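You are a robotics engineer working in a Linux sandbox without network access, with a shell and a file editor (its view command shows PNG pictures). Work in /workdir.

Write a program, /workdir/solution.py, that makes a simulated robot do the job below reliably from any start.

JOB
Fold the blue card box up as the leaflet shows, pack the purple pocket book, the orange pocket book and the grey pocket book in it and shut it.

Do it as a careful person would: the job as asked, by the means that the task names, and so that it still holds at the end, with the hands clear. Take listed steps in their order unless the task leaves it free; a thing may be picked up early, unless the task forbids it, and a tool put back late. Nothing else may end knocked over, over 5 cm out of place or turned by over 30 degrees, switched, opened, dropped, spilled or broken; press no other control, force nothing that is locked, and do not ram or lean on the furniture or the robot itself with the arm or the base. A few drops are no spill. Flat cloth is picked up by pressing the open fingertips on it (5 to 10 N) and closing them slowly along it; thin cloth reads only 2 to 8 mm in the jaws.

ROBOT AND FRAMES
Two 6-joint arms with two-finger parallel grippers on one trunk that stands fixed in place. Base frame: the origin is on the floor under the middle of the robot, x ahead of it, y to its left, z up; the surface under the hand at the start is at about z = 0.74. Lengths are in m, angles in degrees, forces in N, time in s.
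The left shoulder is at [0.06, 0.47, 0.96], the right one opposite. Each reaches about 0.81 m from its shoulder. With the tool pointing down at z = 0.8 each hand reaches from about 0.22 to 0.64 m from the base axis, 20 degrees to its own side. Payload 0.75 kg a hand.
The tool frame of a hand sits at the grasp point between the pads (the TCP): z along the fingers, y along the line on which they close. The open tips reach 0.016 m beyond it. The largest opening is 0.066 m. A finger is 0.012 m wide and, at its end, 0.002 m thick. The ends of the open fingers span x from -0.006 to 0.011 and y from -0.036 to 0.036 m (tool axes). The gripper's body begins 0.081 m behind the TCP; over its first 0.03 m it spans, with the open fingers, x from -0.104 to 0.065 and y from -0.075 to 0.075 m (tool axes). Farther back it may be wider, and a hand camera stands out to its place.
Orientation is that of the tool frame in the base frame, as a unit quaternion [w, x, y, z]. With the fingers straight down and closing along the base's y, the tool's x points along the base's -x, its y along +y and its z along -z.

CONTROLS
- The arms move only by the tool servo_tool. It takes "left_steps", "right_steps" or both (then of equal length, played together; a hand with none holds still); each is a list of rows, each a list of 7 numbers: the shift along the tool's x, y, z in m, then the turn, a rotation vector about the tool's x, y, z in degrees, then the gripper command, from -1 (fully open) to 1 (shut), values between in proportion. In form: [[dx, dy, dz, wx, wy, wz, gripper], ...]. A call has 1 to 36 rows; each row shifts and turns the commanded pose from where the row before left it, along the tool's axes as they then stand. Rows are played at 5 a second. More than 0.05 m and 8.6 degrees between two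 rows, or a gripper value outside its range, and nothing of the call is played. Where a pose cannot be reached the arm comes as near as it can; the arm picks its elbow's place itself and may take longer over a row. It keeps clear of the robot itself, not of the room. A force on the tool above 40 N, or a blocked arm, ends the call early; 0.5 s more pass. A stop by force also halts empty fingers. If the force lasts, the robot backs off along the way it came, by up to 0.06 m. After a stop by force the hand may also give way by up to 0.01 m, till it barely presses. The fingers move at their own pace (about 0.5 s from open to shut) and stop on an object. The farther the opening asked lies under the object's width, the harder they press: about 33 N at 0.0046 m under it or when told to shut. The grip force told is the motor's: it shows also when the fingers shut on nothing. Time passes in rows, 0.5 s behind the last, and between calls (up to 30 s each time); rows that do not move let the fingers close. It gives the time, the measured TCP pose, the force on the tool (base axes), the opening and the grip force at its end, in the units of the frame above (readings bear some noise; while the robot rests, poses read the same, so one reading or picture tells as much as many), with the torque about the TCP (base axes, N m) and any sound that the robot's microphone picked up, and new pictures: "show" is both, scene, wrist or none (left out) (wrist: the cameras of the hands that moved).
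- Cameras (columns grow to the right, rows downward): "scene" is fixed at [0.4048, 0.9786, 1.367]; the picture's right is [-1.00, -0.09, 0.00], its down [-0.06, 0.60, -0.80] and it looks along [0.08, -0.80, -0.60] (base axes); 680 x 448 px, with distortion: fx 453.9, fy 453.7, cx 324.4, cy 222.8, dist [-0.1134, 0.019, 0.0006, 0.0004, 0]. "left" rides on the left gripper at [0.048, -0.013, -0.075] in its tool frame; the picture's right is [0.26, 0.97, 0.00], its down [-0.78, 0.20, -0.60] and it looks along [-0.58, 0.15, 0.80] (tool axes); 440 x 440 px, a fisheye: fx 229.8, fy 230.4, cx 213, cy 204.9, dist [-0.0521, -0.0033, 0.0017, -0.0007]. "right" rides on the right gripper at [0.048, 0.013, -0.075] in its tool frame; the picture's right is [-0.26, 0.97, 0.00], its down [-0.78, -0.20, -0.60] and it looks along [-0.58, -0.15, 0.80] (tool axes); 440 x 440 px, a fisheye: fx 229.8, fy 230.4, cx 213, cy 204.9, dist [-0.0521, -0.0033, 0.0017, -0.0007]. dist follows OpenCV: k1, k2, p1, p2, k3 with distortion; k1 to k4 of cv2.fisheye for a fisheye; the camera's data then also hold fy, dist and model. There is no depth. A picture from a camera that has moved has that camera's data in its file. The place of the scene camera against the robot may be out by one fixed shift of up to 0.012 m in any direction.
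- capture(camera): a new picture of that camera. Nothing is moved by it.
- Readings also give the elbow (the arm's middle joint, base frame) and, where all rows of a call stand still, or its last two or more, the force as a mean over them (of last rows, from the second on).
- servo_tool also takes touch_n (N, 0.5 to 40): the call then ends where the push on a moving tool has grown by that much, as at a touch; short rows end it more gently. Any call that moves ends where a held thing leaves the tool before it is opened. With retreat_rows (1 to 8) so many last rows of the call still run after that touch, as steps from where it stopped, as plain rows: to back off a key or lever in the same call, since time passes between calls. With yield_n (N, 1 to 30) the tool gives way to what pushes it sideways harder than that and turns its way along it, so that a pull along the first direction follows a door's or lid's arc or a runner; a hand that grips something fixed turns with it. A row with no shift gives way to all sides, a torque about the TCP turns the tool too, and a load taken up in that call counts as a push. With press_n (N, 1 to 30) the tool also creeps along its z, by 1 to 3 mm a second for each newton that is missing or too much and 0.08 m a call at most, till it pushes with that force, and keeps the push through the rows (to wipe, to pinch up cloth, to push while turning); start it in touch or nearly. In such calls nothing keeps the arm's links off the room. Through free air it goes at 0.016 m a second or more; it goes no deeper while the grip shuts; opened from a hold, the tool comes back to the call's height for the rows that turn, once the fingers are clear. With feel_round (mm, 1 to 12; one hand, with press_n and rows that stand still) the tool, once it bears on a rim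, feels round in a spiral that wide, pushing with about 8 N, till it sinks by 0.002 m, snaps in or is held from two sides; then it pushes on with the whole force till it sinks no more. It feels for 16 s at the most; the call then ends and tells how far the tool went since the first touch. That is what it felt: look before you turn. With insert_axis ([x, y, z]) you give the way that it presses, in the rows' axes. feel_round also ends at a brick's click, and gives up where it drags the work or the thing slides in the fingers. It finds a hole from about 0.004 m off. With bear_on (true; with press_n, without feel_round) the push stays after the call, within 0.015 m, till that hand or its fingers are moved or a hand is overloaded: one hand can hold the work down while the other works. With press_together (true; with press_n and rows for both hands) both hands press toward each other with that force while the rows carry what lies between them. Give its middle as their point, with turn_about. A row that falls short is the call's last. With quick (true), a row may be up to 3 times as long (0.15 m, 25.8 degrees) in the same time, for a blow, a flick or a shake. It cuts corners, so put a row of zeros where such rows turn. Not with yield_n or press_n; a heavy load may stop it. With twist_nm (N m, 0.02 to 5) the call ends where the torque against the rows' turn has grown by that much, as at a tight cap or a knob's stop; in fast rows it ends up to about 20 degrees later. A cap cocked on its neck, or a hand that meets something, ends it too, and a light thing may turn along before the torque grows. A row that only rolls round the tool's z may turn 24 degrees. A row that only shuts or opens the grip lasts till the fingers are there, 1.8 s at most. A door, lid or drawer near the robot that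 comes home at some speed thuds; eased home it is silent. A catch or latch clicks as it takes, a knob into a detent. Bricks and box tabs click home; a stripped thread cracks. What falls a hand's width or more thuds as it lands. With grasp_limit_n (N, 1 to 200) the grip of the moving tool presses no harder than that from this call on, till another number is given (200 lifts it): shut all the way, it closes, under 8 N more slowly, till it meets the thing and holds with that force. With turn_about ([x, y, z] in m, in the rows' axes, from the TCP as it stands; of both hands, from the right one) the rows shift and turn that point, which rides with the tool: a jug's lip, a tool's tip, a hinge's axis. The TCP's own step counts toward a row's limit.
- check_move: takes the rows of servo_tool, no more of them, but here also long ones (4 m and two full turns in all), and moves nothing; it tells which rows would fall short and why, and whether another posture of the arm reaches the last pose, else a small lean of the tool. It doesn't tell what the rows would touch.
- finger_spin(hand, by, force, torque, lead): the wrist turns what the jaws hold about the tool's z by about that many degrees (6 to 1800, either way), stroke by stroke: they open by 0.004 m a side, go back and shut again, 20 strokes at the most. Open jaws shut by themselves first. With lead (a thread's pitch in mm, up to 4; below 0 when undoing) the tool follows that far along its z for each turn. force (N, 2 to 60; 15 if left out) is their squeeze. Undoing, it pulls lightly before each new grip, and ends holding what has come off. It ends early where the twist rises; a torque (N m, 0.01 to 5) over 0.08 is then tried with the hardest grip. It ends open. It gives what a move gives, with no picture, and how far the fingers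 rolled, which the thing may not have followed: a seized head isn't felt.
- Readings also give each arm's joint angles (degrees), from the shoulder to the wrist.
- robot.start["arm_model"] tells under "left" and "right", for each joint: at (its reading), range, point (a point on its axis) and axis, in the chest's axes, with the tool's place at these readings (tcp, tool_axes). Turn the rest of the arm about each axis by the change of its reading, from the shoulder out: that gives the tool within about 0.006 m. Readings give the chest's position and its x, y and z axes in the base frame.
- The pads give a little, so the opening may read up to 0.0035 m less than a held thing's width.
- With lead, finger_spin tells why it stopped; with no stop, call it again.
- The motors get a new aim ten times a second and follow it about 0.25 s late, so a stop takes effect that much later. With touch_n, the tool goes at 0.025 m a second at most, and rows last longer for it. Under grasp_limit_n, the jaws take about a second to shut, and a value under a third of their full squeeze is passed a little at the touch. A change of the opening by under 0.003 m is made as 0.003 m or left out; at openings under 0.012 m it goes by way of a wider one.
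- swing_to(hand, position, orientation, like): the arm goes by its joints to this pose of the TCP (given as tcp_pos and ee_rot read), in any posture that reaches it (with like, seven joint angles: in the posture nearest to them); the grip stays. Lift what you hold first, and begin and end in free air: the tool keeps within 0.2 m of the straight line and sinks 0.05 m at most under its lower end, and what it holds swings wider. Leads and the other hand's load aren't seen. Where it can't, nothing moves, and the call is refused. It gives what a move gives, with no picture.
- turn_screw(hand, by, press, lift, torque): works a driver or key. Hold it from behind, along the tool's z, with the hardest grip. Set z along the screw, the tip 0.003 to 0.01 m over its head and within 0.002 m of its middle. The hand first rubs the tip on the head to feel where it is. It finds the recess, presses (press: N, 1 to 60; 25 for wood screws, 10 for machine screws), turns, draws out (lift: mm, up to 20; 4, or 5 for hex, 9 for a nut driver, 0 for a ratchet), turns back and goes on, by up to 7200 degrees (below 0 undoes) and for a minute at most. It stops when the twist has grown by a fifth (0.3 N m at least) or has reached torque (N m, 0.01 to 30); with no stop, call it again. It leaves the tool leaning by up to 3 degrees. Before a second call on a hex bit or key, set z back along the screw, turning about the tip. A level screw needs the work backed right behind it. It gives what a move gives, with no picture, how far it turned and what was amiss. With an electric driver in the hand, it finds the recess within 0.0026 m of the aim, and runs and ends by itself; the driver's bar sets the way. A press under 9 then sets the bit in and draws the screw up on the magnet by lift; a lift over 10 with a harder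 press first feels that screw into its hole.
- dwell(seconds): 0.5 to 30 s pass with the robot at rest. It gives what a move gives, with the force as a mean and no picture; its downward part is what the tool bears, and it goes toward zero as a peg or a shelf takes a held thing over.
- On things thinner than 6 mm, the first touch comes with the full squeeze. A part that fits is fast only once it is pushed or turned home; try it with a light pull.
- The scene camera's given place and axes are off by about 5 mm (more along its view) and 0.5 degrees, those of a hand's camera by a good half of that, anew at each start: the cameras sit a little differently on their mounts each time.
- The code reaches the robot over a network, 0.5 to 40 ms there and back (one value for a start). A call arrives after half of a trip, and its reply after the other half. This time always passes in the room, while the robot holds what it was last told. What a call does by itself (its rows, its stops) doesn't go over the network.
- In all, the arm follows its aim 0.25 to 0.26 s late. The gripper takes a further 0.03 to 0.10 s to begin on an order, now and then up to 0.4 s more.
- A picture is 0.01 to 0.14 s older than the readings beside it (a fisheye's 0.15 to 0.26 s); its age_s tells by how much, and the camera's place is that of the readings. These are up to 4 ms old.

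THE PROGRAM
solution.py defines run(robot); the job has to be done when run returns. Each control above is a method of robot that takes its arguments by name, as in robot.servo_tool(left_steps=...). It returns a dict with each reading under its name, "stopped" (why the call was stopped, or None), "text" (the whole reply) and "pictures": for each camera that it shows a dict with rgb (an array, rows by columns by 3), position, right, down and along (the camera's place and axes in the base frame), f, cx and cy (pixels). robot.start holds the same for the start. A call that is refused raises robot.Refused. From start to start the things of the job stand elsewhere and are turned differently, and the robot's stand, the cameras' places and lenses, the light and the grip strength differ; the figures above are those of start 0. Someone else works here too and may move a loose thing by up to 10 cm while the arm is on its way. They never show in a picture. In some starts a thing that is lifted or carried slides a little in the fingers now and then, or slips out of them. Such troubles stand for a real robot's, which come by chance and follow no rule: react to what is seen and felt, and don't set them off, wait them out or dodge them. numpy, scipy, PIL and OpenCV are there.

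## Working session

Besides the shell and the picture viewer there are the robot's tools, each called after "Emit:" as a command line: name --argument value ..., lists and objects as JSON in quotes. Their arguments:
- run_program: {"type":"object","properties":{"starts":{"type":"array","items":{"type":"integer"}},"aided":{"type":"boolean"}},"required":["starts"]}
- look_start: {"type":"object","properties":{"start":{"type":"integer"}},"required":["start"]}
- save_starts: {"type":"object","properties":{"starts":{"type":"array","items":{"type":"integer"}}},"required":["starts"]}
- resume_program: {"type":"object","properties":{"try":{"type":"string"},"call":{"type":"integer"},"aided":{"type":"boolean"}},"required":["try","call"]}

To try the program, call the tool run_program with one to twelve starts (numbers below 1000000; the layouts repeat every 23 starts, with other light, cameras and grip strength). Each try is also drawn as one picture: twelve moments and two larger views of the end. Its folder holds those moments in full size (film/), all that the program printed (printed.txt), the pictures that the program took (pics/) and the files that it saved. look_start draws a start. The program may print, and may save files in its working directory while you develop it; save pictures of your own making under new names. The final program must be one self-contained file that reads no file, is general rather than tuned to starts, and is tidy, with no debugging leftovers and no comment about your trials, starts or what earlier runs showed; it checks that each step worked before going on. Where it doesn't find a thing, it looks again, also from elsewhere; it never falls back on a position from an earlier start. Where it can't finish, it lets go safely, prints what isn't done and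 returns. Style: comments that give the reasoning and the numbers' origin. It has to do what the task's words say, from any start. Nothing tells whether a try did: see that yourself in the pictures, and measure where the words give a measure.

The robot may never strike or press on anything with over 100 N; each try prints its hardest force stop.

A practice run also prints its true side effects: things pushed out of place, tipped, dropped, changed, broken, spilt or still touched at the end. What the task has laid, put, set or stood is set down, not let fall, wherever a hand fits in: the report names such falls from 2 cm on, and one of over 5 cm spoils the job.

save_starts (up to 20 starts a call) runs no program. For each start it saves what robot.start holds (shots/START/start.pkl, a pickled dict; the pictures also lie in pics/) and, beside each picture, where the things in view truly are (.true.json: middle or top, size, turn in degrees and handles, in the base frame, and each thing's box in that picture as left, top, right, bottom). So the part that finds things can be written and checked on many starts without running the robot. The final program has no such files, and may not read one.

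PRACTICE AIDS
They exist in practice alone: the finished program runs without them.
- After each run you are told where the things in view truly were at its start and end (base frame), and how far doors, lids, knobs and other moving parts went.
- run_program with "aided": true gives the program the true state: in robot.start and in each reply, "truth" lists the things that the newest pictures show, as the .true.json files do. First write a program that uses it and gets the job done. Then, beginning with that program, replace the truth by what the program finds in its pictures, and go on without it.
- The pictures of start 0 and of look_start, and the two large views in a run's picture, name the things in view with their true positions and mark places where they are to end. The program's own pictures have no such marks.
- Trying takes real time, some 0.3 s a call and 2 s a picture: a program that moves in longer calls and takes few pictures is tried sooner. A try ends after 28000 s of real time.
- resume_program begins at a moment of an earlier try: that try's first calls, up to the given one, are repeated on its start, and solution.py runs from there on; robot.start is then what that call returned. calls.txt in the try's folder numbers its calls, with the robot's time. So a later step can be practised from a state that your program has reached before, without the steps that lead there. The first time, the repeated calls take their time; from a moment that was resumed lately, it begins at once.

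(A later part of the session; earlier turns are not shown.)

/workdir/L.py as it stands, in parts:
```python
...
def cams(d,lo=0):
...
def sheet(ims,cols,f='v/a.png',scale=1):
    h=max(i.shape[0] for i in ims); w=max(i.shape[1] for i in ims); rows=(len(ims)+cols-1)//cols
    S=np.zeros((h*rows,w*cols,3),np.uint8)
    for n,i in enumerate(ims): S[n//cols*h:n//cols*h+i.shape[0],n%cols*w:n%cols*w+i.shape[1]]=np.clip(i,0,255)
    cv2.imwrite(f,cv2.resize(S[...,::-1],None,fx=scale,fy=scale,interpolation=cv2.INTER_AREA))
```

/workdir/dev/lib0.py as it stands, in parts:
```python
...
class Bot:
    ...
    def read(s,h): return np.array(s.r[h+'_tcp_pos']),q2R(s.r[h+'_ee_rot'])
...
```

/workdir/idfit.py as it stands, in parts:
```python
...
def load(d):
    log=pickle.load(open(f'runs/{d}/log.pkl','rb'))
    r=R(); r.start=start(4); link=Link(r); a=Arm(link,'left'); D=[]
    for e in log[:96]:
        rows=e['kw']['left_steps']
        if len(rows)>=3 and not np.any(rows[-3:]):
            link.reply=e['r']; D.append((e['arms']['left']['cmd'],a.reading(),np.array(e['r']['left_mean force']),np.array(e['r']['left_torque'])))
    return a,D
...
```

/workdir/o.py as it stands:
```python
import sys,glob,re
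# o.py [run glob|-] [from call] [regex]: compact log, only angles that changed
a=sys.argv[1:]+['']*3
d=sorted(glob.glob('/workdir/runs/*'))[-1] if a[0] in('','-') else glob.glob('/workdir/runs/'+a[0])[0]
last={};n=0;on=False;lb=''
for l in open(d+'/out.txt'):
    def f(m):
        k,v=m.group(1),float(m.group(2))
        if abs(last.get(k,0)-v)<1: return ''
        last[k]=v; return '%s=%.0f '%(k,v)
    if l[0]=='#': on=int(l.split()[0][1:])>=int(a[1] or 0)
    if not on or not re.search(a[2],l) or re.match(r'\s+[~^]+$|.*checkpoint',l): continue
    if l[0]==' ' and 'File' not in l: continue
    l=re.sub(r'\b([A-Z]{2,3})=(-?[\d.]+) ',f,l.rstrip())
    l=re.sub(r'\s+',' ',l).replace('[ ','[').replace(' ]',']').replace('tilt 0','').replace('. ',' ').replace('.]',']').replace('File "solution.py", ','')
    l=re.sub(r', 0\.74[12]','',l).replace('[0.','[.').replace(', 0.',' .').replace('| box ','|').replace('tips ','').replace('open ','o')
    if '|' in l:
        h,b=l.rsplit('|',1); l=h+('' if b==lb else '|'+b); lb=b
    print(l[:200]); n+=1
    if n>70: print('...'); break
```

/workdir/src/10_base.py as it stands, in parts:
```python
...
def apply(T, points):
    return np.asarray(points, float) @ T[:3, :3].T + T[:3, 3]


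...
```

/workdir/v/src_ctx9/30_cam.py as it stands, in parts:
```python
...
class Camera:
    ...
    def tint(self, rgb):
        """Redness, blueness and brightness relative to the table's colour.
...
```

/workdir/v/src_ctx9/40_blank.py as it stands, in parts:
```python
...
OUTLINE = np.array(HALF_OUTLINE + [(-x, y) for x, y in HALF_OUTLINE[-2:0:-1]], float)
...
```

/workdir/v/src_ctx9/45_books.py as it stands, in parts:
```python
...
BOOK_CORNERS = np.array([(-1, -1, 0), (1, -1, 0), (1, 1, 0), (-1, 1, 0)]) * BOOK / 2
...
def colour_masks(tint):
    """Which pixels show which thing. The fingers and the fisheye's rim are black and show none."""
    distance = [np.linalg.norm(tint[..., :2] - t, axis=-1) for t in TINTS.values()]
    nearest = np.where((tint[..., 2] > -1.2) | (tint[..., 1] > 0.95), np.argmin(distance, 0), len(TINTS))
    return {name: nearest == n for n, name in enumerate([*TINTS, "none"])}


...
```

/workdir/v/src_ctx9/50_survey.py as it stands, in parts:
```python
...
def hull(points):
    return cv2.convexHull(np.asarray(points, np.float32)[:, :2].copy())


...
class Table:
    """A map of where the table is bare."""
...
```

Emit:
run_program --starts '[0,8,11,21]' --aided true

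```text
start 0: the program ran to its end; ended at 1076 s after 618 calls; force stops 1, the hardest at 45 N; side effects: none; picture: runs/080_start0/film.png
truly, at the start (base frame, m): blue card box middle [0.435, 0.379, 0.741], turned -69.0 degrees; purple pocket book middle [0.607, 0.123, 0.748], turned 177.0 degrees; blue card box inside top [0.437, 0.38, 0.743], turned -69.0 degrees; orange pocket book middle [0.441, 0.113, 0.748], turned -138.0 degrees; grey pocket book middle [0.369, -0.145, 0.748], turned 179.0 degrees; letter i block middle [0.288, -0.001, 0.752], turned -83.0 degrees; blue card box back wall middle [0.518, 0.411, 0.741], turned to -0.0 degrees (shut 90.0, open 0.0); blue card box front wall middle [0.353, 0.348, 0.741], turned to -0.0 degrees (shut 90.0, open 0.0); blue card box left side middle [0.388, 0.502, 0.741], turned to 0.0 degrees (shut 90.0, open 0.0); blue card box wall top middle [0.327, 0.338, 0.741], turned to -0.0 degrees (shut 90.0, open 0.0); blue card box left back ear middle [0.47, 0.533, 0.741], turned to 0.0 degrees (shut 90.0, open 0.0); blue card box right side middle [0.482, 0.257, 0.741], turned to 0.0 degrees (shut 90.0, open 0.0); blue card box inner wall middle [0.302, 0.329, 0.741], turned to -0.0 degrees (shut 90.0, open 0.0); blue card box left front ear middle [0.304, 0.469, 0.741], turned to -0.0 degrees (shut 90.0, open 0.0); blue card box lid middle [0.595, 0.441, 0.741], turned to -0.0 degrees (shut 90.0, open 0.0); blue card box right back ear middle [0.564, 0.289, 0.741], turned to 0.0 degrees (shut 90.0, open 0.0)
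truly, at the end (base frame, m): blue card box middle [0.413, 0.232, 0.742], turned -99.0 degrees; purple pocket book middle [0.359, -0.019, 0.748], turned -180.0 degrees; blue card box inside top [0.414, 0.232, 0.743], turned -99.0 degrees; orange pocket book middle [0.279, -0.137, 0.748], turned -179.0 degrees; grey pocket book middle [0.369, -0.145, 0.748], turned 179.0 degrees; blue card box wall top middle [0.352, 0.242, 0.789], turned to 91.6 degrees (shut 90.0, open 0.0); blue card box inner wall middle [0.356, 0.242, 0.766], turned to 87.5 degrees (shut 90.0, open 0.0); blue card box front wall middle [0.349, 0.243, 0.766], turned to 89.4 degrees (shut 90.0, open 0.0); blue card box left back ear middle [0.487, 0.301, 0.766], turned to 87.8 degrees (shut 90.0, open 0.0); blue card box right back ear middle [0.461, 0.144, 0.765], turned to 87.6 degrees (shut 90.0, open 0.0); blue card box left side middle [0.43, 0.337, 0.766], turned to 90.2 degrees (shut 90.0, open 0.0); blue card box right side middle [0.395, 0.128, 0.766], turned to 91.0 degrees (shut 90.0, open 0.0); blue card box back wall middle [0.5, 0.218, 0.742], turned to -0.4 degrees (shut 90.0, open 0.0); blue card box lid middle [0.582, 0.204, 0.742], turned to 0.4 degrees (shut 90.0, open 0.0); blue card box left lid wing middle [0.604, 0.322, 0.742], turned to 0.1 degrees (shut 90.0, open 0.0); blue card box right lid wing middle [0.565, 0.086, 0.742], turned to 0.5 degrees (shut 90.0, open 0.0)
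truly, parts that move: blue card box back wall turns from 90 (shut) to 0 (open) degrees: -0 at the start, -1 to 3.1 on the way, -0.4 at the end; blue card box front wall turns from 90 (shut) to 0 (open) degrees: -0 at the start, -6.7 to 91.4 on the way, 89.4 at the end; blue card box left side turns from 90 (shut) to 0 (open) degrees: 0 at the start, 0 to 155.3 on the way, 90.2 at the end; blue card box wall top turns from 90 (shut) to 0 (open) degrees: -0 at the start, -0 to 160.2 on the way, 91.6 at the end; blue card box left back ear turns from 90 (shut) to 0 (open) degrees: 0 at the start, -60.5 to 151.8 on the way, 87.8 at the end; blue card box right side turns from 90 (shut) to 0 (open) degrees: 0 at the start, 0 to 154.6 on the way, 91 at the end; blue card box inner wall turns from 90 (shut) to 0 (open) degrees: -0 at the start, -3 to 108.9 on the way, 87.5 at the end; blue card box left front ear turns from 90 (shut) to 0 (open) degrees: -0 at the start, -60.6 to 150.4 on the way, 89.6 at the end
EXC

start 8: the program ran to its end; ended at 111 s after 55 calls; force stops 0; side effects: none; picture: runs/080_start8/film.png
truly, at the start (base frame, m): blue card box middle [0.47, 0.047, 0.741], turned 66.0 degrees; purple pocket book middle [0.59, -0.184, 0.748], turned 111.0 degrees; blue card box inside top [0.469, 0.047, 0.743], turned 66.0 degrees; orange pocket book middle [0.402, -0.191, 0.748], turned 105.0 degrees; grey pocket book middle [0.325, -0.317, 0.748], turned 49.0 degrees; letter i block middle [0.28, -0.232, 0.752], turned -81.0 degrees; blue card box lid middle [0.314, 0.117, 0.741], turned to -0.0 degrees (shut 90.0, open 0.0); blue card box left lid wing middle [0.262, 0.009, 0.741], turned to 0.0 degrees (shut 90.0,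 open 0.0); blue card box lid flap middle [0.242, 0.149, 0.741], turned to 0.0 degrees (shut 90.0, open 0.0); letter r block middle [0.52, -0.383, 0.752], turned -89.0 degrees; blue card box back wall middle [0.39, 0.083, 0.741], turned to -0.0 degrees (shut 90.0, open 0.0); blue card box left back ear middle [0.337, -0.036, 0.741], turned to 0.0 degrees (shut 90.0, open 0.0); blue card box left front ear middle [0.499, -0.109, 0.741], turned to -0.0 degrees (shut 90.0, open 0.0); blue card box left side middle [0.417, -0.073, 0.741], turned to 0.0 degrees (shut 90.0, open 0.0); star block middle [0.59, -0.383, 0.752], turned -88.0 degrees; blue card box right lid wing middle [0.36, 0.227, 0.741], turned to 0.0 degrees (shut 90.0, open 0.0)
truly, at the end (base frame, m): blue card box middle [0.47, 0.047, 0.741], turned 66.0 degrees; purple pocket book middle [0.59, -0.184, 0.748], turned 111.0 degrees; blue card box inside top [0.469, 0.047, 0.743], turned 66.0 degrees; orange pocket book middle [0.402, -0.191, 0.748], turned 105.0 degrees; grey pocket book middle [0.325, -0.317, 0.748], turned 49.0 degrees; blue card box right lid wing middle [0.36, 0.227, 0.741], turned to 0.0 degrees (shut 90.0, open 0.0); blue card box right back ear middle [0.443, 0.202, 0.741], turned to 0.0 degrees (shut 90.0, open 0.0); blue card box lid flap middle [0.242, 0.149, 0.741], turned to 0.0 degrees (shut 90.0, open 0.0); blue card box lid middle [0.314, 0.117, 0.741], turned to -0.0 degrees (shut 90.0, open 0.0); blue card box back wall middle [0.39, 0.083, 0.741], turned to -0.0 degrees (shut 90.0, open 0.0); blue card box right side middle [0.524, 0.166, 0.741], turned to 0.0 degrees (shut 90.0, open 0.0); letter i block middle [0.28, -0.232, 0.752], turned -81.0 degrees; letter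 r block middle [0.52, -0.383, 0.752], turned -89.0 degrees; blue card box left lid wing middle [0.262, 0.009, 0.741], turned to 0.0 degrees (shut 90.0, open 0.0); iron type frame middle [0.579, -0.533, 0.75], turned -90.0 degrees; blue card box right front ear middle [0.606, 0.129, 0.741], turned to -0.0 degrees (shut 90.0, open 0.0)
truly, parts that move: blue card box lid turns from 90 (shut) to 0 (open) degrees: -0 at the start, -0 to -0 on the way, -0 at the end; blue card box left lid wing turns from 90 (shut) to 0 (open) degrees: 0 at the start, 0 to 0 on the way, 0 at the end; blue card box lid flap turns from 90 (shut) to 0 (open) degrees: 0 at the start, 0 to 0 on the way, 0 at the end; blue card box back wall turns from 90 (shut) to 0 (open) degrees: -0 at the start, -0 to -0 on the way, -0 at the end; blue card box left back ear turns from 90 (shut) to 0 (open) degrees: 0 at the start, 0 to 0 on the way, 0 at the end; blue card box left front ear turns from 90 (shut) to 0 (open) degrees: -0 at the start, -0 to -0 on the way, -0 at the end; blue card box left side turns from 90 (shut) to 0 (open) degrees: 0 at the start, 0 to 0 on the way, 0 at the end; blue card box right lid wing turns from 90 (shut) to 0 (open) degrees: 0 at the start, 0 to 0 on the way, 0 at the end
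EXC

start 11: the program ran to its end; ended at 1790 s after 1022 calls; force stops 3, the hardest at 48 N; side effects: none; picture: runs/080_start11/film.png
truly, at the start (base frame, m): blue card box middle [0.353, 0.349, 0.741], turned -107.0 degrees; purple pocket book middle [0.349, 0.001, 0.748], turned -69.0 degrees; blue card box inside top [0.355, 0.348, 0.743], turned -107.0 degrees; orange pocket book middle [0.529, 0.073, 0.748], turned -164.0 degrees; grey pocket book middle [0.424, -0.194, 0.748], turned -90.0 degrees; letter i block middle [0.295, -0.07, 0.752], turned -75.0 degrees; blue card box right side middle [0.316, 0.223, 0.741], turned to 0.0 degrees (shut 90.0, open 0.0); blue card box right back ear middle [0.4, 0.199, 0.741], turned to 0.0 degrees (shut 90.0, open 0.0); blue card box right front ear middle [0.23, 0.249, 0.741], turned to -0.0 degrees (shut 90.0, open 0.0); blue card box front wall middle [0.269, 0.374, 0.741], turned to -0.0 degrees (shut 90.0, open 0.0); blue card box back wall middle [0.438, 0.323, 0.741], turned to -0.0 degrees (shut 90.0, open 0.0); blue card box right lid wing middle [0.486, 0.184, 0.741], turned to 0.0 degrees (shut 90.0, open 0.0); blue card box wall top middle [0.242, 0.382, 0.741], turned to -0.0 degrees (shut 90.0, open 0.0); blue card box inner wall middle [0.217, 0.389, 0.741], turned to -0.0 degrees (shut 90.0, open 0.0); blue card box left side middle [0.391, 0.474, 0.741], turned to 0.0 degrees (shut 90.0, open 0.0); blue card box left front ear middle [0.304, 0.499, 0.741], turned to -0.0 degrees (shut 90.0, open 0.0)
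truly, at the end (base frame, m): blue card box middle [0.333, 0.202, 0.742], turned -77.0 degrees; blue card box lid middle [0.345, 0.205, 0.808], turned to 76.3 degrees (shut 90.0, open 0.0); blue card box lid flap middle [0.284, 0.191, 0.808], turned to 90.1 degrees (shut 90.0, open 0.0); blue card box wall top middle [0.274, 0.188, 0.789], turned to 95.2 degrees (shut 90.0, open 0.0); blue card box left side middle [0.309, 0.306, 0.766], turned to 89.8 degrees (shut 90.0, open 0.0); blue card box back wall middle [0.398, 0.217, 0.766], turned to 85.4 degrees (shut 90.0, open 0.0); blue card box inner wall middle [0.278, 0.189, 0.765], turned to 84.0 degrees (shut 90.0, open 0.0); blue card box front wall middle [0.271, 0.187, 0.766], turned to 89.4 degrees (shut 90.0, open 0.0); blue card box right lid wing middle [0.36, 0.104, 0.792], turned to 91.8 degrees (shut 90.0, open 0.0); blue card box right side middle [0.358, 0.099, 0.766], turned to 90.6 degrees (shut 90.0, open 0.0); letter i block middle [0.295, -0.07, 0.752], turned -75.0 degrees
truly, parts that move: blue card box right side turns from 90 (shut) to 0 (open) degrees: 0 at the start, 0 to 159.1 on the way, 90.6 at the end; blue card box right back ear turns from 90 (shut) to 0 (open) degrees: 0 at the start, -72.7 to 150.5 on the way, 89.3 at the end; blue card box right front ear turns from 90 (shut) to 0 (open) degrees: -0 at the start, -72.8 to 151.6 on the way, 89.6 at the end; blue card box front wall turns from 90 (shut) to 0 (open) degrees: -0 at the start, -0.1 to 89.9 on the way, 89.4 at the end; blue card box back wall turns from 90 (shut) to 0 (open) degrees: -0 at the start, -0.7 to 90.5 on the way, 85.4 at the end; blue card box right lid wing turns from 90 (shut) to 0 (open) degrees: 0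 at the start, -0.4 to 156.6 on the way, 91.8 at the end; blue card box wall top turns from 90 (shut) to 0 (open) degrees: -0 at the start, -0 to 140.1 on the way, 95.2 at the end; blue card box inner wall turns from 90 (shut) to 0 (open) degrees: -0 at the start, -1.1 to 108.7 on the way, 84 at the end

start 21: the program ran to its end; ended at 781 s after 425 calls; force stops 0; side effects: type was pushed out of place; picture: runs/080_start21/film.png
truly, at the start (base frame, m): blue card box middle [0.499, 0.335, 0.741], turned 107.0 degrees; purple pocket book middle [0.458, -0.039, 0.748], turned 88.0 degrees; blue card box inside top [0.497, 0.335, 0.743], turned 107.0 degrees; orange pocket book middle [0.578, 0.107, 0.748], turned 177.0 degrees; grey pocket book middle [0.358, -0.144, 0.748], turned 144.0 degrees; blue card box back wall middle [0.414, 0.31, 0.741], turned to -0.0 degrees (shut 90.0, open 0.0); blue card box right back ear middle [0.377, 0.435, 0.741], turned to 0.0 degrees (shut 90.0, open 0.0); blue card box lid middle [0.335, 0.286, 0.741], turned to 0.0 degrees (shut 90.0, open 0.0); blue card box right side middle [0.461, 0.46, 0.741], turned to 0.0 degrees (shut 90.0, open 0.0); blue card box front wall middle [0.583, 0.361, 0.741], turned to -0.0 degrees (shut 90.0, open 0.0); blue card box right lid wing middle [0.297, 0.399, 0.741], turned to 0.0 degrees (shut 90.0, open 0.0); blue card box left back ear middle [0.452, 0.185, 0.741], turned to 0.0 degrees (shut 90.0, open 0.0); blue card box left side middle [0.536, 0.21, 0.741], turned to 0.0 degrees (shut 90.0, open 0.0); blue card box wall top middle [0.609, 0.369, 0.741], turned to -0.0 degrees (shut 90.0, open 0.0); blue card box right front ear middle [0.547, 0.486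, 0.741], turned to -0.0 degrees (shut 90.0, open 0.0); blue card box left lid wing middle [0.367, 0.17, 0.741], turned to 0.0 degrees (shut 90.0, open 0.0)
truly, at the end (base frame, m): blue card box middle [0.414, 0.063, 0.742], turned 152.0 degrees; purple pocket book middle [0.504, -0.087, 0.748], turned 156.0 degrees; blue card box inside top [0.413, 0.062, 0.743], turned 152.0 degrees; orange pocket book middle [0.581, 0.105, 0.748], turned 176.0 degrees; grey pocket book middle [0.383, -0.235, 0.748], turned 135.0 degrees; blue card box right side middle [0.32, 0.113, 0.766], turned to 90.1 degrees (shut 90.0, open 0.0); blue card box right back ear middle [0.315, 0.046, 0.765], turned to 87.1 degrees (shut 90.0, open 0.0); blue card box right front ear middle [0.375, 0.154, 0.765], turned to 87.2 degrees (shut 90.0, open 0.0); blue card box back wall middle [0.373, -0.015, 0.741], turned to -0.0 degrees (shut 90.0, open 0.0); blue card box right lid wing middle [0.227, -0.034, 0.742], turned to 0.3 degrees (shut 90.0, open 0.0); blue card box inner wall middle [0.45, 0.132, 0.802], turned to 0.8 degrees (shut 90.0, open 0.0); blue card box front wall middle [0.452, 0.134, 0.76], turned to 49.0 degrees (shut 90.0, open 0.0); blue card box wall top middle [0.458, 0.146, 0.781], turned to 77.4 degrees (shut 90.0, open 0.0); blue card box lid middle [0.334, -0.088, 0.742], turned to 0.1 degrees (shut 90.0, open 0.0); blue card box left back ear middle [0.457, -0.029, 0.767], turned to 88.3 degrees (shut 90.0, open 0.0); blue card box left front ear middle [0.513, 0.083, 0.767], turned to 84.5 degrees (shut 90.0, open 0.0)
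truly, parts that move: blue card box back wall turns from 90 (shut) to 0 (open) degrees: -0 at the start, -0.6 to 2.4 on the way, -0 at the end; blue card box right back ear turns from 90 (shut) to 0 (open) degrees: 0 at the start, -65.2 to 149.9 on the way, 87.1 at the end; blue card box lid turns from 90 (shut) to 0 (open) degrees: 0 at the start, -0.1 to 0.2 on the way, 0.1 at the end; blue card box right side turns from 90 (shut) to 0 (open) degrees: 0 at the start, 0 to 156.7 on the way, 90.1 at the end; blue card box front wall turns from 90 (shut) to 0 (open) degrees: -0 at the start, -0 to 90.7 on the way, 49 at the end; blue card box right lid wing turns from 90 (shut) to 0 (open) degrees: 0 at the start, 0 to 0.3 on the way, 0.3 at the end; blue card box left back ear turns from 90 (shut) to 0 (open) degrees: 0 at the start, -69.5 to 151.8 on the way, 88.3 at the end; blue card box left side turns from 90 (shut) to 0 (open) degrees: 0 at the start, 0 to 158.2 on the way, 87 at the end
EXC
```

```bash
cd /workdir; cat > st.py <<'EOF'
import sys,glob,re
# st.py first_run: one line a run
for d in sorted(glob.glob('/workdir/runs/*')):
    if int(d.split('/')[-1][:3])<int(sys.argv[1]): continue
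    try: L=open(d+'/out.txt').read().split('\n')
    except OSError: print(d[14:],'no log'); continue
    cp=[l.split()[2]+l.split()[0] for l in L if 'checkpoint' in l]
    print(d[14:],*cp,'| stops',sum('arm was' in l or 'fell short' in l or 'missed' in l for l in L),'|',*[l[:150] for l in L if re.match(r'\S*(Error|Failed|Stopped|Refused)',l)])
EOF
python3 st.py 80
```

```text
080_start0 found#54 side1#103 sides#148 ears#223 inner#304 front#320 rolled#459 rolled#546 rolled#604 locked#618 | stops 1 | <run_path>.Failed: the box cannot be brought within reach
080_start11 found#55 side1#148 sides#223 ears#334 inner#465 front#514 rolled#578 locked#591 wings#754 flap#792 packed#958 shut#1022 | stops 3 |
080_start21 found#54 side1#145 sides#193 ears#283 inner#348 front#397 | stops 5 | <run_path>.Stopped: the right arm fell short of a pose <run_path>.Stopped: the right arm fell short of a pose
080_start8 found#55 | stops 0 | <run_path>.Failed: there is no room on the table
```

```bash
cd /workdir && python3 o.py 080_start11 958 | cut -c1-170; python3 o.py 080_start11 0 'arm was|fell short|slide|SOUND|carry' | cut -c1-150
```

```text
#958 see 0.98 184 err [-1.7 -1.2] 0.3 wt-3 iw+4 LS=90 RS=90 LFE=90 RFE=90 LBE=88 RBE=87 FW=89 WT=93 IW=86 |[.32 .24] -106 
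#958 slide [333.99 203.17] -76
#971 see 0.98 168 err [-1.8 -0.3] 0.2 lbe+2 wt-4 iw+4 |[.334 .201] -78 
#983 hold [91.4 -45.5 47.5] [91.4 -45.5 47.5] o0.0 17.6 F [5 -4 24] RS=92 |[.335 .203] -78 
#992 grip [75.4 230.7 24.3] [75.4 232.5 24.4] o1.8 28.9 F [5 9 -0] FL=90 RW=92 
#994 lift [72.4 115 177.8] [72.4 116.7 178.4] o1.8 29.4 F [8 6 -1] RBE=89 BW=62 LID=11 FL=38 |[.333 .203] -77 
#998 behind [75 155 50.6] [75.3 221 50] o66.0 0.1 F [1 1 2] BW=27 FL=58 
#1000 push [69.6 -70.7 111.8] [69.8 -4.7 111.8] o66.0 0.0 F [1 1 4] RBE=90 BW=90 LID=49 
#1002 over [69.9 -48.2 130.2] [70.2 -1.4 112.5] o50.1 0.0 F [-4 -3 3] LID=48 
#1003 tuck 147 [68 -55.4 111.5] [67.4 -9.6 105.7] o46.2 0.6 F [5 5 -0] LID=55 
#1004 tuck 149 [70.2 -56 101.7] [70 -13.8 104.4] o42.3 0.2 F [6 3 -0] LID=58 FL=67 
#1005 tuck 151 [71.2 -51.5 94] [71.2 -12.8 102.5] o39.6 0.4 F [6 2 -1] BW=85 LID=66 FL=74 
#1006 tuck 155 [71.3 -54.7 76.4] [71.5 -21.5 89.5] o35.7 0.5 F [3 -2 5] LID=74 FL=77 
#1007 tuck 159 [69 -51.8 69.1] [69.3 -22.4 85.3] o33.6 2.2 F [2 -2 8] LID=75 FL=90 
#1008 tuck 164 [69.3 -51.7 64.8] [69.5 -23.2 83.7] o34.2 4.6 F [-2 -4 16] FL=92 RW=93 
#1010 free [74.8 -67.9 81.7] [75.2 -19.6 82] o48.3 0.1 F [-5 -2 12] RS=91 LID=76 FL=90 
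#1011 the left arm was stopped in row 6 (left hand): the force on the tool passed its limit at 48 N (the readings are from after the stop); the commanded pose is now the 
#1022 see 0.96 117 err [-1.9 0.5] 0.2 wt-5 iw+6 bw+3 lid+15 fl-4 LBE=89 WT=95 IW=84 LW=90 RW=92 |[.333 .202] -77 
#226 slide [381.37 340.27] -106
#254 slide [416.56 358.77] -122
#289 slide [389.81 318.98] -98
#514 slide [451.17 172.89] -104
#569 SOUND heard: click, click
#591 slide [304.23 201.6] -103
#649 the left arm was stopped in row 1 (left hand): the force on the tool passed its limit at 43 N (the readings are from after the stop); the command
#709 the left arm was stopped in row 7 (left hand): the force on the tool passed its limit at 40 N (the readings are from after the stop); the command
#802 carry left gap 0.0 h 70 tilt [0 0]
#816 carry left gap 54.9 h 44 tilt [-9 0]
#837 carry left gap 53.1 h 70 tilt [0 0]
#888 carry left gap 53.1 h 70 tilt [0 -20]
#920 carry right gap 53.1 h 44 tilt [0 0]
#946 carry left gap 53.1 h 70 tilt [0 0]
#958 slide [333.99 203.17] -76
#1011 the left arm was stopped in row 6 (left hand): the force on the tool passed its limit at 48 N (the readings are from after the stop); the comman
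```

```bash
cd /workdir && cat > tm.py <<'EOF'
exec(open('L.py').read()); import sys
ims=[]
for g in sys.argv[1:]:
    d=glob.glob('runs/'+g)[0]; t=Table.__new__(Table); t.__dict__.update(pickle.load(open(d+'/table.pkl','rb'))); i=int(d.split('start')[-1])
    im=np.zeros(t.free.shape+(3,),np.uint8); im[t.air>0]=(60,60,110); im[t.free>0]=(200,190,160)
    pl=lambda p,c:cv2.polylines(im,[((np.array(p)[:,:2]-t.LOW)/t.STEP).astype(np.int32)],True,c,1)
    pl(t.firm[:,0],(0,150,0)); S=pickle.load(open(d+'/states.pkl','rb'))['found']['extra']
    pl(apply(S['box']['place'],np.c_[OUTLINE,0*OUTLINE[:,0]]),(0,0,255))
    for B in S['d']['books'].values(): pl(hull(apply(B,BOOK_CORNERS))[:,0],(255,0,0))
    ims.append(np.pad(im.transpose(1,0,2)[::-1,::-1],((2,2),(2,2),(0,0)),constant_values=255))
sheet(ims,2)
EOF
python3 tm.py 080_start0 080_start8 080_start11 080_start21
```

```text
(no output)
```

View /workdir/v/a.png

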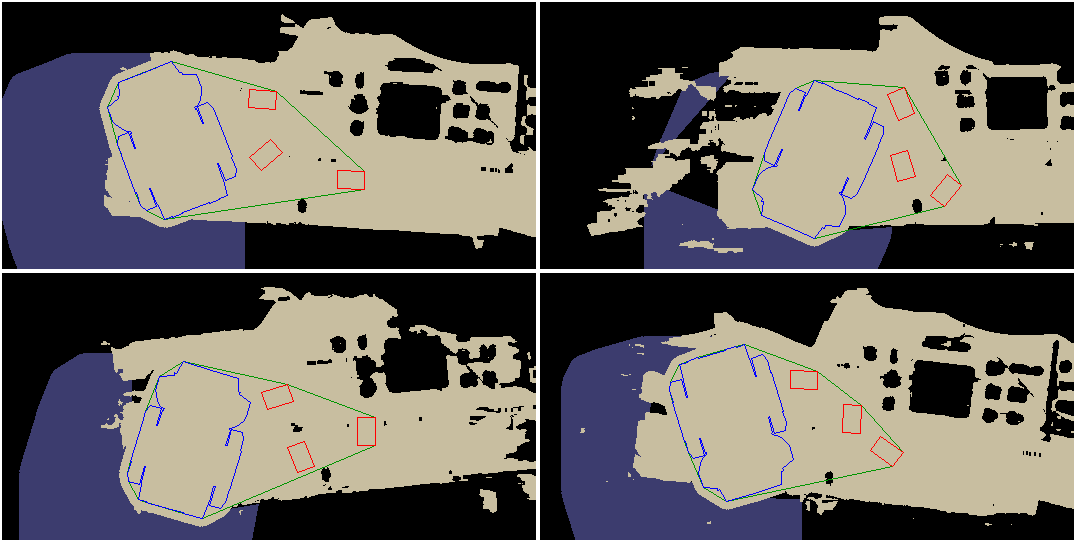

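```bash
cd /workdir && python3 o.py 080_start0 425 | grep -v ' shut ' | cut -c1-150 | head -64
```

```text
#425 wrap [41.1 -64 43.6] [42 -17.1 59.6] o49.6 3.1 F [-7 -12 11] LS=91 RS=92 LFE=91 RFE=88 RBE=88 FW=43 WT=115 |[.395 .222] -99 
#426 wrap [41.3 -63.9 43.6] [42 -18.4 43.8] o45.5 3.6 F [-6 -12 12] 
#427 wrap [40.7 -74.8 18] [41.1 -32.6 17.5] o42.2 4.2 F [1 -8 8] LFE=96 RFE=96 FW=9 WT=147 IW=4 |[.396 .221] -99 
#428 wrap [40.1 -70.5 11.2] [40.2 -36.5 11.2] o34.0 21.6 F [-0 -3 27] WT=159 IW=2 |[.397 .221] -100 
#459 see 0.96 162 err [1.3 3.3] -0.3 ls+3 rs+18 rfe+4 fw+18 wt-16 RS=74 LFE=88 RFE=85 LBE=88 FW=3 WT=95 IW=1 |[.381 .237] -95 
#470 front wall top 45 d=5 o=55.9/50.1 O=45.3 [25.6 3.6 37.9] [-9.6 3.9 3] o49.6 3.9 F [14 -5 26] RS=75 RFE=100 FW=52 WT=102 |[.385 .236] -95 
#478 see 0.97 178 err [1.2 3.6] -0.2 ls+3 rs+16 fw+2 wt-18 RFE=89 FW=26 WT=96 |[.383 .24] -95 
#487 front wall top 45 d=5 o=48.8/47.5 O=42.2 [22.7 2.2 31.2] [-6 2.5 3] o40.3 3.7 F [13 -4 22] RS=79 RFE=109 FW=72 WT=92 |[.387 .239] -95 
#495 see 0.98 233 err [2 3] -0.0 ls+3 rs+12 RFE=89 FW=38 |[.387 .241] -95 
#502 front wall top 45 d=5 o=40.3/42.6 O=36.3 [16.9 1.5 25.5] [-6.8 1.6 2.6] o32.9 0.1 F [13 -5 24] RS=86 LFE=113 RFE=117 FW=91 WT=82 |[.388 .241] -95
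#510 see 0.99 213 err [1.4 4] -0.2 ls+4 rs+5 LFE=88 RFE=89 FW=50 |[.388 .242] -95 
#522 hold [91.1 24.1 48.3] [91.1 24.1 48.3] o0.0 25.3 F [1 0 22] RS=85 
#528 push [38 -64.9 40.3] [38.6 1 40.4] o65.9 1.2 F [-4 -9 3] LFE=93 RFE=107 FW=91 WT=76 |[.388 .242] -95 tilt 1
#529 lean [37.4 -65.3 38.7] [36.7 -10 74.5] o65.9 0.4 F [5 0 -5] RS=84 LFE=89 RFE=103 FW=88 |[.388 .242] -95 
#530 over [34.1 -64.8 38.4] [33.9 -20 67.9] o53.6 0.9 F [0 -2 4] RS=82 RFE=101 FW=85 WT=75 |[.391 .243] -96 
#531 wrap [35.5 -60 42.8] [35.8 -14.1 58.5] o48.5 2.2 F [-6 -7 7] LS=88 RS=84 LFE=111 RFE=110 FW=91 WT=73 IW=8 |[.393 .242] -97 
#532 wrap [36.5 -58.7 47.6] [37.1 -12.8 48.8] o45.9 2.2 F [-9 -13 21] RS=87 WT=64 IW=32 |[.395 .24] -99 
#533 the left arm was stopped in row 4 (left hand): the force on the tool passed its limit at 45 N (the readings are from after the stop); the command
#546 see 0.98 192 err [.8 3.7] -0.4 wt-7 iw-16 LS=90 RS=90 LFE=88 RFE=89 FW=53 WT=90 IW=16 |[.407 .237] -100 
#557 hold [89.1 23.9 48.7] [89.1 23.9 48.7] o0.0 25.4 F [4 -2 20] 
#567 push [34.9 -64.7 38.1] [35.1 1.2 38.2] o65.9 0.2 F [-3 -7 2] LFE=90 RFE=90 FW=90 
#568 lean [34.4 -67.1 36.2] [34 -11.7 71.8] o65.9 0.0 F [4 1 -4] FW=84 |[.408 .237] -100 
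#569 over [32.4 -66.1 36.9] [31.9 -21.1 66.7] o54.0 0.9 F [2 -2 3] |[.409 .237] -101 
#570 wrap [31.7 -62.8 36.9] [32.1 -16.4 52.2] o48.8 1.5 F [-5 -6 1] FW=90 |[.41 .237] -101 
#571 wrap [32.1 -63.6 36] [32.2 -17.7 36.1] o45.9 1.1 F [-4 -7 2] WT=95 
#572 wrap [31.8 -63.5 17.6] [31.6 -23.2 17.8] o40.3 0.6 F [-0 -1 6] WT=98 IW=37 
#573 wrap [32.1 -63 7.1] [32.1 -37.8 7.2] o25.2 27.2 F [-1 -2 5] FW=89 WT=98 IW=61 
#595 SOUND heard: click, click
#604 see 0.99 199 err [.9 3.6] -0.2 fw-2 wt-11 iw+10 WT=83 IW=96 |[.413 .232] -99 
#613 ridge [33 -57.8 51.2] [-32.9 -58 51.1] o65.9 0.1 F [-1 1 22] WT=92 IW=88 
#618 see 0.99 195 err [1 3.7] -0.2 fw-2 wt-2 iw+2 
#618 Traceback (most recent call last):
 line 1841, in run
 line 1911, in main
 line 1903, in <lambda>
 line 1484, in fold
 line 1173, in attempt
 line 1451, in stroke
 line 1325, in reach
<run_path>.Failed: the box cannot be brought within reach

...
```

```bash
cd /workdir && python3 o.py 080_start11 591 | cut -c1-150 | head -30; echo; python3 o.py 080_start11 55 | cut -c1-150 | head -16;  echo; python3 o.py 080_start11 334 | cut -c1-150 | head -28
```

```text
#591 see 1.00 183 err [-1.8 -0.9] 0.4 fw-2 wt-2 iw+2 LS=90 RS=90 LFE=90 RFE=90 LBE=88 RBE=87 FW=89 WT=92 IW=88 |[.455 .17] -104 
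#591 slide [304.23 201.6] -103
#604 see 0.99 180 err [-0.3 -0.8] 0.5 wt-3 iw+4 WT=93 IW=86 |[.307 .206] -103 
#615 left lid wing top 45 d=21 o=60.3/61.0 O=50.2 [-18.5 -1.6 2.8] [15.5 -1.5 36.3] o47.7 7.6 F [8 13 23] LW=69 |[.309 .206] -104 
#621 see 0.99 111 err [-2 -0.8] 0.2 wt-3 iw+4 lw-3 LW=37 |[.306 .205] -104 
#632 left lid wing top 45 d=27 o=50.4/60.2 O=17.4 [-25.9 0.4 2.4] [-5.2 -0 22.8] o29.1 0.0 F [8 13 22] LW=117 |[.307 .206] -103 
#633 closed g=156 end=12.5 [-26.6 -0.5 2.2] [-19.1 -0.6 9.7] o10.5 0.0 F [7 11 23] LW=156 |[.308 .204] -103 
#641 see 0.99 145 err [-1.2 -0.9] 0.4 wt-3 iw+4 lw-2 LW=92 |[.306 .204] -103 
#649 the left arm was stopped in row 1 (left hand): the force on the tool passed its limit at 43 N (the readings are from after the stop); the command
#655 see 0.99 135 err [-0.9 -0.8] 0.5 wt-3 lw-2 
#664 right lid wing top 45 d=21 o=41.7/60.9 O=49.6 [9.5 -11.6 27.1] [-15.1 -12.5 2.9] o34.5 0.1 F [6 2 28] |[.304 .218] -103 
#671 see 0.99 121 err [-0.5 -1.3] 0.5 wt-3 lw-2 |[.309 .218] -103 
#682 right lid wing top 45 d=21 o=42.9/61.0 O=50.0 [11.7 -11.5 26.4] [-12.5 -12.6 2.7] o33.9 0.1 F [5 3 30] |[.309 .229] -104 
#689 see 0.99 146 err [-1.2 -1.4] 0.2 wt-3 lw-2 |[.313 .228] -103 
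#700 right lid wing top 45 d=21 o=41.1/61.0 O=50.1 [13.4 -9.4 26.5] [-11.1 -10 2.6] o34.2 0.1 F [5 2 29] |[.318 .239] -104 
#707 see 0.99 151 err [-1.3 -1.9] 0.4 wt-3 lw-2 |[.32 .243] -104 
#709 the left arm was stopped in row 7 (left hand): the force on the tool passed its limit at 40 N (the readings are from after the stop); the command
#715 see 0.98 178 err [-1.9 -1.7] 0.0 wt-3 lw-2 |[.323 .243] -104 
#726 right lid wing top 45 d=21 o=63.3/61.0 O=50.2 [13.7 -3.2 37.1] [-21.2 -3.9 2.6] o49.2 8.3 F [4 3 32] RW=72 |[.33 .245] -105 
#734 see 0.99 172 err [-1.7 -1.8] 0.1 wt-3 lw-2 RW=38 |[.329 .246] -105 
#745 right lid wing top 45 d=28 o=46.5/60.1 O=18.4 [-5.1 -0.7 23] [-26.1 -1 2.4] o29.4 0.0 F [7 6 26] RW=115 |[.331 .245] -105 
#746 closed g=156 end=12.5 [-18.4 -1.5 9.1] [-25.1 -1.7 2.6] o9.3 0.0 F [7 4 27] RW=157 
#754 see 0.99 153 err [-1.1 -1.2] 0.6 wt-3 iw+4 lw-2 RW=92 |[.331 .25] -105 
#765 lid flap top 45 d=22 o=61.5/61.0 O=49.6 [-39.4 1.2 3.3] [-2.3 1.5 36.6] o49.8 6.6 F [10 0 15] FL=67 |[.311 .256] -105 
#773 see 0.99 115 err [-1.4 -0.4] 0.2 wt-3 iw+4 lw-2 FL=35 |[.324 .246] -105 
#784 lid flap top 31 d=28 o=58.8/60.2 O=37.7 [-40.3 2.2 1.9] [-8.7 2.3 19.7] o36.3 0.1 F [10 -2 13] FL=100 |[.314 .251] -105 
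#792 see 0.99 165 err [-1.1 -1.9] 0.3 wt-3 iw+4 fl-3 FL=58 |[.321 .246] -105 
#795 purple 0.82 [349 3] err [-0 2] 2
#802 carry left gap 0.0 h 70 tilt [0 0]
#805 purple 0.04 [323 -23] err [-51 49] -63

#55 purple [(0.84, 349, 5), (0.84, 348, -1), (0.44, 350, 4), (0.12, 425, -194)]
#55 orange [(0.76, 529, 76), (0.73, 528, 75), (0.64, 527, 76), (0.59, 529, 75)]
#55 grey [(0.87, 425, -192), (0.8, 423, -194), (0.72, 425, -194), (0.38, 424, -193)]
#65 left side top 45 d=13 o=58.8/61.0 O=54.7 [-12.2 2.1 2.3] [17.4 2.1 30.7] o41.1 0.0 F [5 3 13] LS=3 |[.351 .347] -106 
#70 see 0.99 164 err [-1.5 -3.2] 0.2 ls-2 |[.351 .346] -106 
#77 left side top 45 d=13 o=58.2/61.0 O=54.4 [-10.4 2.8 2.5] [21.2 2.8 32.9] o43.8 0.0 F [5 4 12] LS=17 |[.347 .337] -105 
#82 see 0.99 151 err [-2 -2.8] 0.3 |[.346 .334] -105 
#90 left side top 45 d=14 o=55.2/60.6 O=50.3 [-12.2 1.1 2.4] [21.4 1.8 35.4] o47.1 4.4 F [6 5 18] LS=71 |[.345 .332] -104 
#96 see 0.99 157 err [-2.1 -2.6] 0.2 LS=38 |[.344 .33] -104 
#103 left side top 45 d=22 o=43.8/60.1 O=32.2 [-17.7 3.9 2] [2.6 4.2 22.1] o28.5 0.0 F [8 6 19] LS=104 |[.341 .324] -103 
#104 closed g=148 end=12.5 [-21.2 2.5 2.3] [-14.1 2.5 9.2] o9.9 0.1 F [6 9 26] LS=127 |[.34 .321] -104 
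#112 see 0.99 183 err [-1.2 -2.3] 0.2 LS=74 |[.34 .32] -104 
#121 left side top 35 d=45 o=50.7/59.6 O=35.8 [-44.9 -1.7 2] [-4.9 -0.7 29.5] o48.6 0.1 F [7 2 17] LS=110 |[.339 .321] -104 
#122 closed g=163 end=16.0 [-40 -0.7 4.2] [-22.6 -0.3 16.6] o21.3 10.9 F [10 5 28] LS=144 LFE=-13 LBE=-13 |[.338 .319] -104 
#130 see 0.99 214 err [-1.3 -2.2] 0.2 lfe-10 lbe-10 LS=89 LFE=-22 LBE=-22 |[.337 .314] -104 
#139 left side top 35 d=46 o=51.3/49.7 O=36.2 [-45.5 -1.3 2] [-5.7 -0.5 29.4] o48.3 0.1 F [7 4 20] LS=111 |[.338 .315] -104 

#334 see 0.99 109 err [-2.6 -3] 0.3 rfe+3 LS=92 RS=92 LFE=88 RFE=88 LBE=88 RBE=88 |[.401 .321] -96 
#334 left front ear 89
#345 wall top top 45 d=9 o=58.8/62.5 O=57.6 [-11.6 1.7 2.5] [20.4 1.3 33.3] o44.4 0.0 F [7 -1 9] LFE=86 |[.407 .32] -96 
#350 see 0.99 76 err [-2.1 -2.4] 0.2 lfe+3 rfe+3 |[.406 .322] -96 
#360 wall top top 45 d=9 o=59.7/62.5 O=57.6 [-12.2 0.6 2.6] [20.3 0.5 33.8] o45.0 0.0 F [10 -3 11] |[.41 .32] -96 
#365 see 0.99 76 err [-2 -2.4] 0.3 lfe+3 rfe+3 wt-2 |[.409 .321] -96 
#371 wall top top 45 d=9 o=58.2/62.5 O=57.6 [-11.7 0.8 2.7] [20.6 0.7 33.6] o44.7 0.0 F [7 -2 10] |[.415 .32] -96 
#376 see 0.99 72 err [-1.8 -2.6] 0.3 lfe+3 rfe+3 wt-2 |[.415 .322] -96 
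#383 wall top top 45 d=9 o=59.4/62.5 O=57.6 [-12.5 1.1 2.8] [19.3 1.1 33.8] o44.4 0.0 F [8 -2 10] |[.42 .32] -95 
#388 see 0.99 74 err [-2.1 -2.4] 0.2 lfe+3 rfe+3 |[.419 .321] -96 
#395 wall top top 45 d=9 o=60.3/62.5 O=57.6 [-12.3 2.9 2.4] [21.5 2.5 35.6] o47.4 0.2 F [8 -0 13] WT=12 IW=-1 |[.432 .318] -95 
#400 see 0.99 74 err [-2.2 -2.5] 0.3 lfe+3 rfe+3 wt-2 |[.432 .319] -95 
#408 wall top top 45 d=10 o=60.6/62.3 O=56.0 [-11.4 -0.8 2.5] [26.7 -0.8 41.2] o54.3 5.1 F [14 -4 24] WT=53 IW=14 |[.433 .318] -95 
#414 see 0.99 74 err [-2.1 -2.8] 0.4 lfe+3 rfe+3 WT=26 IW=-1 |[.434 .318] -96 
#424 wall top top 45 d=14 o=56.4/61.8 O=49.8 [-16.3 1.5 2.7] [16.9 0.8 35.8] o46.8 4.8 F [14 -3 20] WT=71 IW=12 |[.438 .316] -96 
#432 see 0.99 132 err [-2.6 -3] 0.4 lfe+3 rfe+3 WT=38 IW=1 |[.437 .317] -96 
#440 wall top top 45 d=20 o=40.5/61.6 O=35.8 [-20.5 1.4 2.1] [-0.7 1.2 21.7] o27.9 0.1 F [13 -2 17] WT=95 IW=9 |[.45 .314] -96 
#441 closed g=143 end=12.5 [-20.7 1.7 2.3] [-14.4 1.6 8.7] o9.0 0.1 F [12 -2 22] WT=120 IW=6 
#449 see 0.98 122 err [-2.4 -3.3] 0.3 lfe+3 rfe+3 wt+2 WT=68 IW=1 |[.451 .315] -96 
#456 wall top top 35 d=36 o=42.0/54.9 O=28.1 [-35.8 0.7 2] [-4.4 0.4 24.1] o38.4 0.1 F [14 -4 22] WT=104 IW=4 |[.453 .313] -96 
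#457 closed g=151 end=18.8 [-35.3 0.7 2.1] [-20.7 0.5 12.6] o18.0 0.1 F [15 -3 23] WT=140 IW=8 
#465 see 0.99 140 err [-2.7 -3.4] 0.3 lfe+3 rfe+3 wt+2 WT=82 IW=2 |[.454 .313] -96 
#472 front wall top 45 d=5 o=51.3/53.1 O=49.7 [-8.1 2.3 2.8] [20.5 2 31] o40.2 3.6 F [11 -2 16] LFE=88 FW=28 WT=120 |[.462 .311] -96 
#480 see 0.99 151 err [-2.3 -3.5] 0.3 lfe+3 rfe+3 fw+5 wt-3 LFE=86 FW=14 WT=83 |[.46 .311] -96 
#491 front wall top 45 d=5 o=48.3/50.5 O=45.9 [-7.7 0.8 2.4] [23.8 0.5 34.2] o44.7 5.2 F [15 -3 23] LS=90 LFE=88 FW=61 |[.466 .31] -96 
#499 see 0.99 126 err [-2.7 -3.9] 0.3 lfe+3 rfe+3 wt-4 LFE=86 FW=30 |[.464 .311] -96 
#506 front wall top 45 d=5 o=40.5/46.9 O=41.5 [-6.4 0.2 2.7] [18.9 0 27.9] o35.7 4.1 F [15 -3 21] LFE=89 RFE=89 FW=81 |[.467 .31] -96 
#514 see 0.99 165 err [-2.6 -2.6] 0.2 lfe+2 rfe+3 fw+2 LFE=87 RFE=88 FW=44 
```

```bash
cd /workdir && for s in 0 21; do python3 o.py 080_start$s 0 'top 45 d=(9|10|13|14|21|22) ' | cut -c1-135; echo; done; python3 o.py 080_start0 300 | grep -v 'carry\|purple\|orange' | head -16 | cut -c1-150
```

```text
#63 left side top 45 d=13 o=55.5/61.0 O=54.7 [-8.2 -0.2 2] [27.3 -0.1 37.7] o50.3 8.3 F [9 7 22] LS=55 |[.435 .379] -69 
#110 right side top 45 d=13 o=61.8/61.0 O=54.7 [24.7 -2.4 39.9] [-12.6 -2.3 3] o52.5 7.0 F [7 2 18] LS=91 RS=58 LBE=-30 |[.434 .372] -7
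#233 wall top top 45 d=9 o=58.8/62.5 O=57.6 [-6.3 0.9 2.1] [32.1 0.5 40.7] o54.4 5.8 F [12 -4 23] RS=91 LFE=88 RFE=88 LBE=89 RBE=88 WT=

#66 left side top 45 d=13 o=60.8/61.0 O=54.7 [18.2 -3.7 33.7] [-13.7 -3.7 2.2] o44.9 0.0 F [5 4 17] LS=23 |[.495 .34] 106 
#152 right side top 45 d=13 o=60.5/61.0 O=54.7 [-11.9 -0.4 2.4] [26.3 -0.4 39.7] o53.4 6.9 F [8 7 22] LS=92 RS=59 LFE=-33 |[.484 .358] 
#294 wall top top 45 d=9 o=61.6/62.5 O=57.6 [-6.2 3.5 2.8] [30.8 3.3 39.9] o52.3 6.3 F [8 -1 17] RS=92 LFE=82 RFE=86 LBE=88 RBE=87 WT=4

#304 see 0.99 156 err [2.6 2.9] -0.3 LS=92 RS=91 LFE=88 RFE=88 LBE=88 RBE=88 WT=84 IW=2 |[.433 .394] -69 
#312 front wall top 45 d=5 o=52.9/53.1 O=49.7 [-3.5 0.3 2.3] [31.3 -0.3 37.1] o49.2 7.7 F [12 -6 27] LS=91 FW=50 WT=96 |[.432 .393] -69 
#320 see 0.99 159 err [2.3 2.6] -0.4 fw+21 wt-5 FW=26 WT=85 |[.435 .395] -69 
#347 see 0.98 220 err [1.9 2.5] -0.3 fw+21 wt-5 
#373 see 0.98 219 err [2 2.8] -0.3 fw+21 wt-5 
#373 slide [359.61 282.48] -99
#389 see 0.98 159 err [.3 2.4] -0.3 fw+22 wt-5 |[.367 .283] -98 
#389 slide [384.36 222.45] -99
#401 see 0.98 198 err [.4 -9.3] -0.5 fw+22 wt-5 |[.392 .223] -98 
#412 hold [90.8 21.6 49] [90.8 21.6 49] o0.0 25.2 F [4 -0 23] RS=92 
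#422 push [41 -67.5 43.6] [41.6 -1.6 43.5] o65.9 0.4 F [-5 -13 6] LFE=93 FW=45 WT=113 |[.392 .222] -98 
#423 lean [41.6 -66.6 44.1] [40.7 -11.6 80.5] o65.9 0.4 F [4 -4 5] LFE=90 
#424 over [41.1 -66.3 43.7] [41 -21.9 73.7] o53.6 0.0 F [3 -5 10] LFE=88 FW=42 WT=115 |[.393 .222] -99 
#425 wrap [41.1 -64 43.6] [42 -17.1 59.6] o49.6 3.1 F [-7 -12 11] LFE=91 FW=43 |[.395 .222] -99 
#426 wrap [41.3 -63.9 43.6] [42 -18.4 43.8] o45.5 3.6 F [-6 -12 12] 
#427 wrap [40.7 -74.8 18] [41.1 -32.6 17.5] o42.2 4.2 F [1 -8 8] LFE=96 RFE=96 FW=9 WT=147 IW=4 |[.396 .221] -99 
```

```bash
cd /workdir && cat > ov.py <<'EOF'
# ov.py run n...: pictures with the true box drawn in, and the colour masks
exec(open('L.py').read()); exec(open('dev/hooks.py').read()); import sys
d=glob.glob('runs/'+sys.argv[1]+'*')[0]; ns=list(map(int,sys.argv[2:])); ims=[]
for c in cams(d,min(ns)-1):
    if c.n in ns:
        m=colour_masks(c.tint(c.rgb)); k=np.zeros_like(c.raw); k[m['card']]=(0,80,255); k[m['wood']]=(150,110,60)
        ims+=[c.raw,k]
sheet(ims,2)
EOF
python3 ov.py 080_start0 320; grep -n "def colour_masks" -A22 src/30_cam.py
```

```text
(no output)
```

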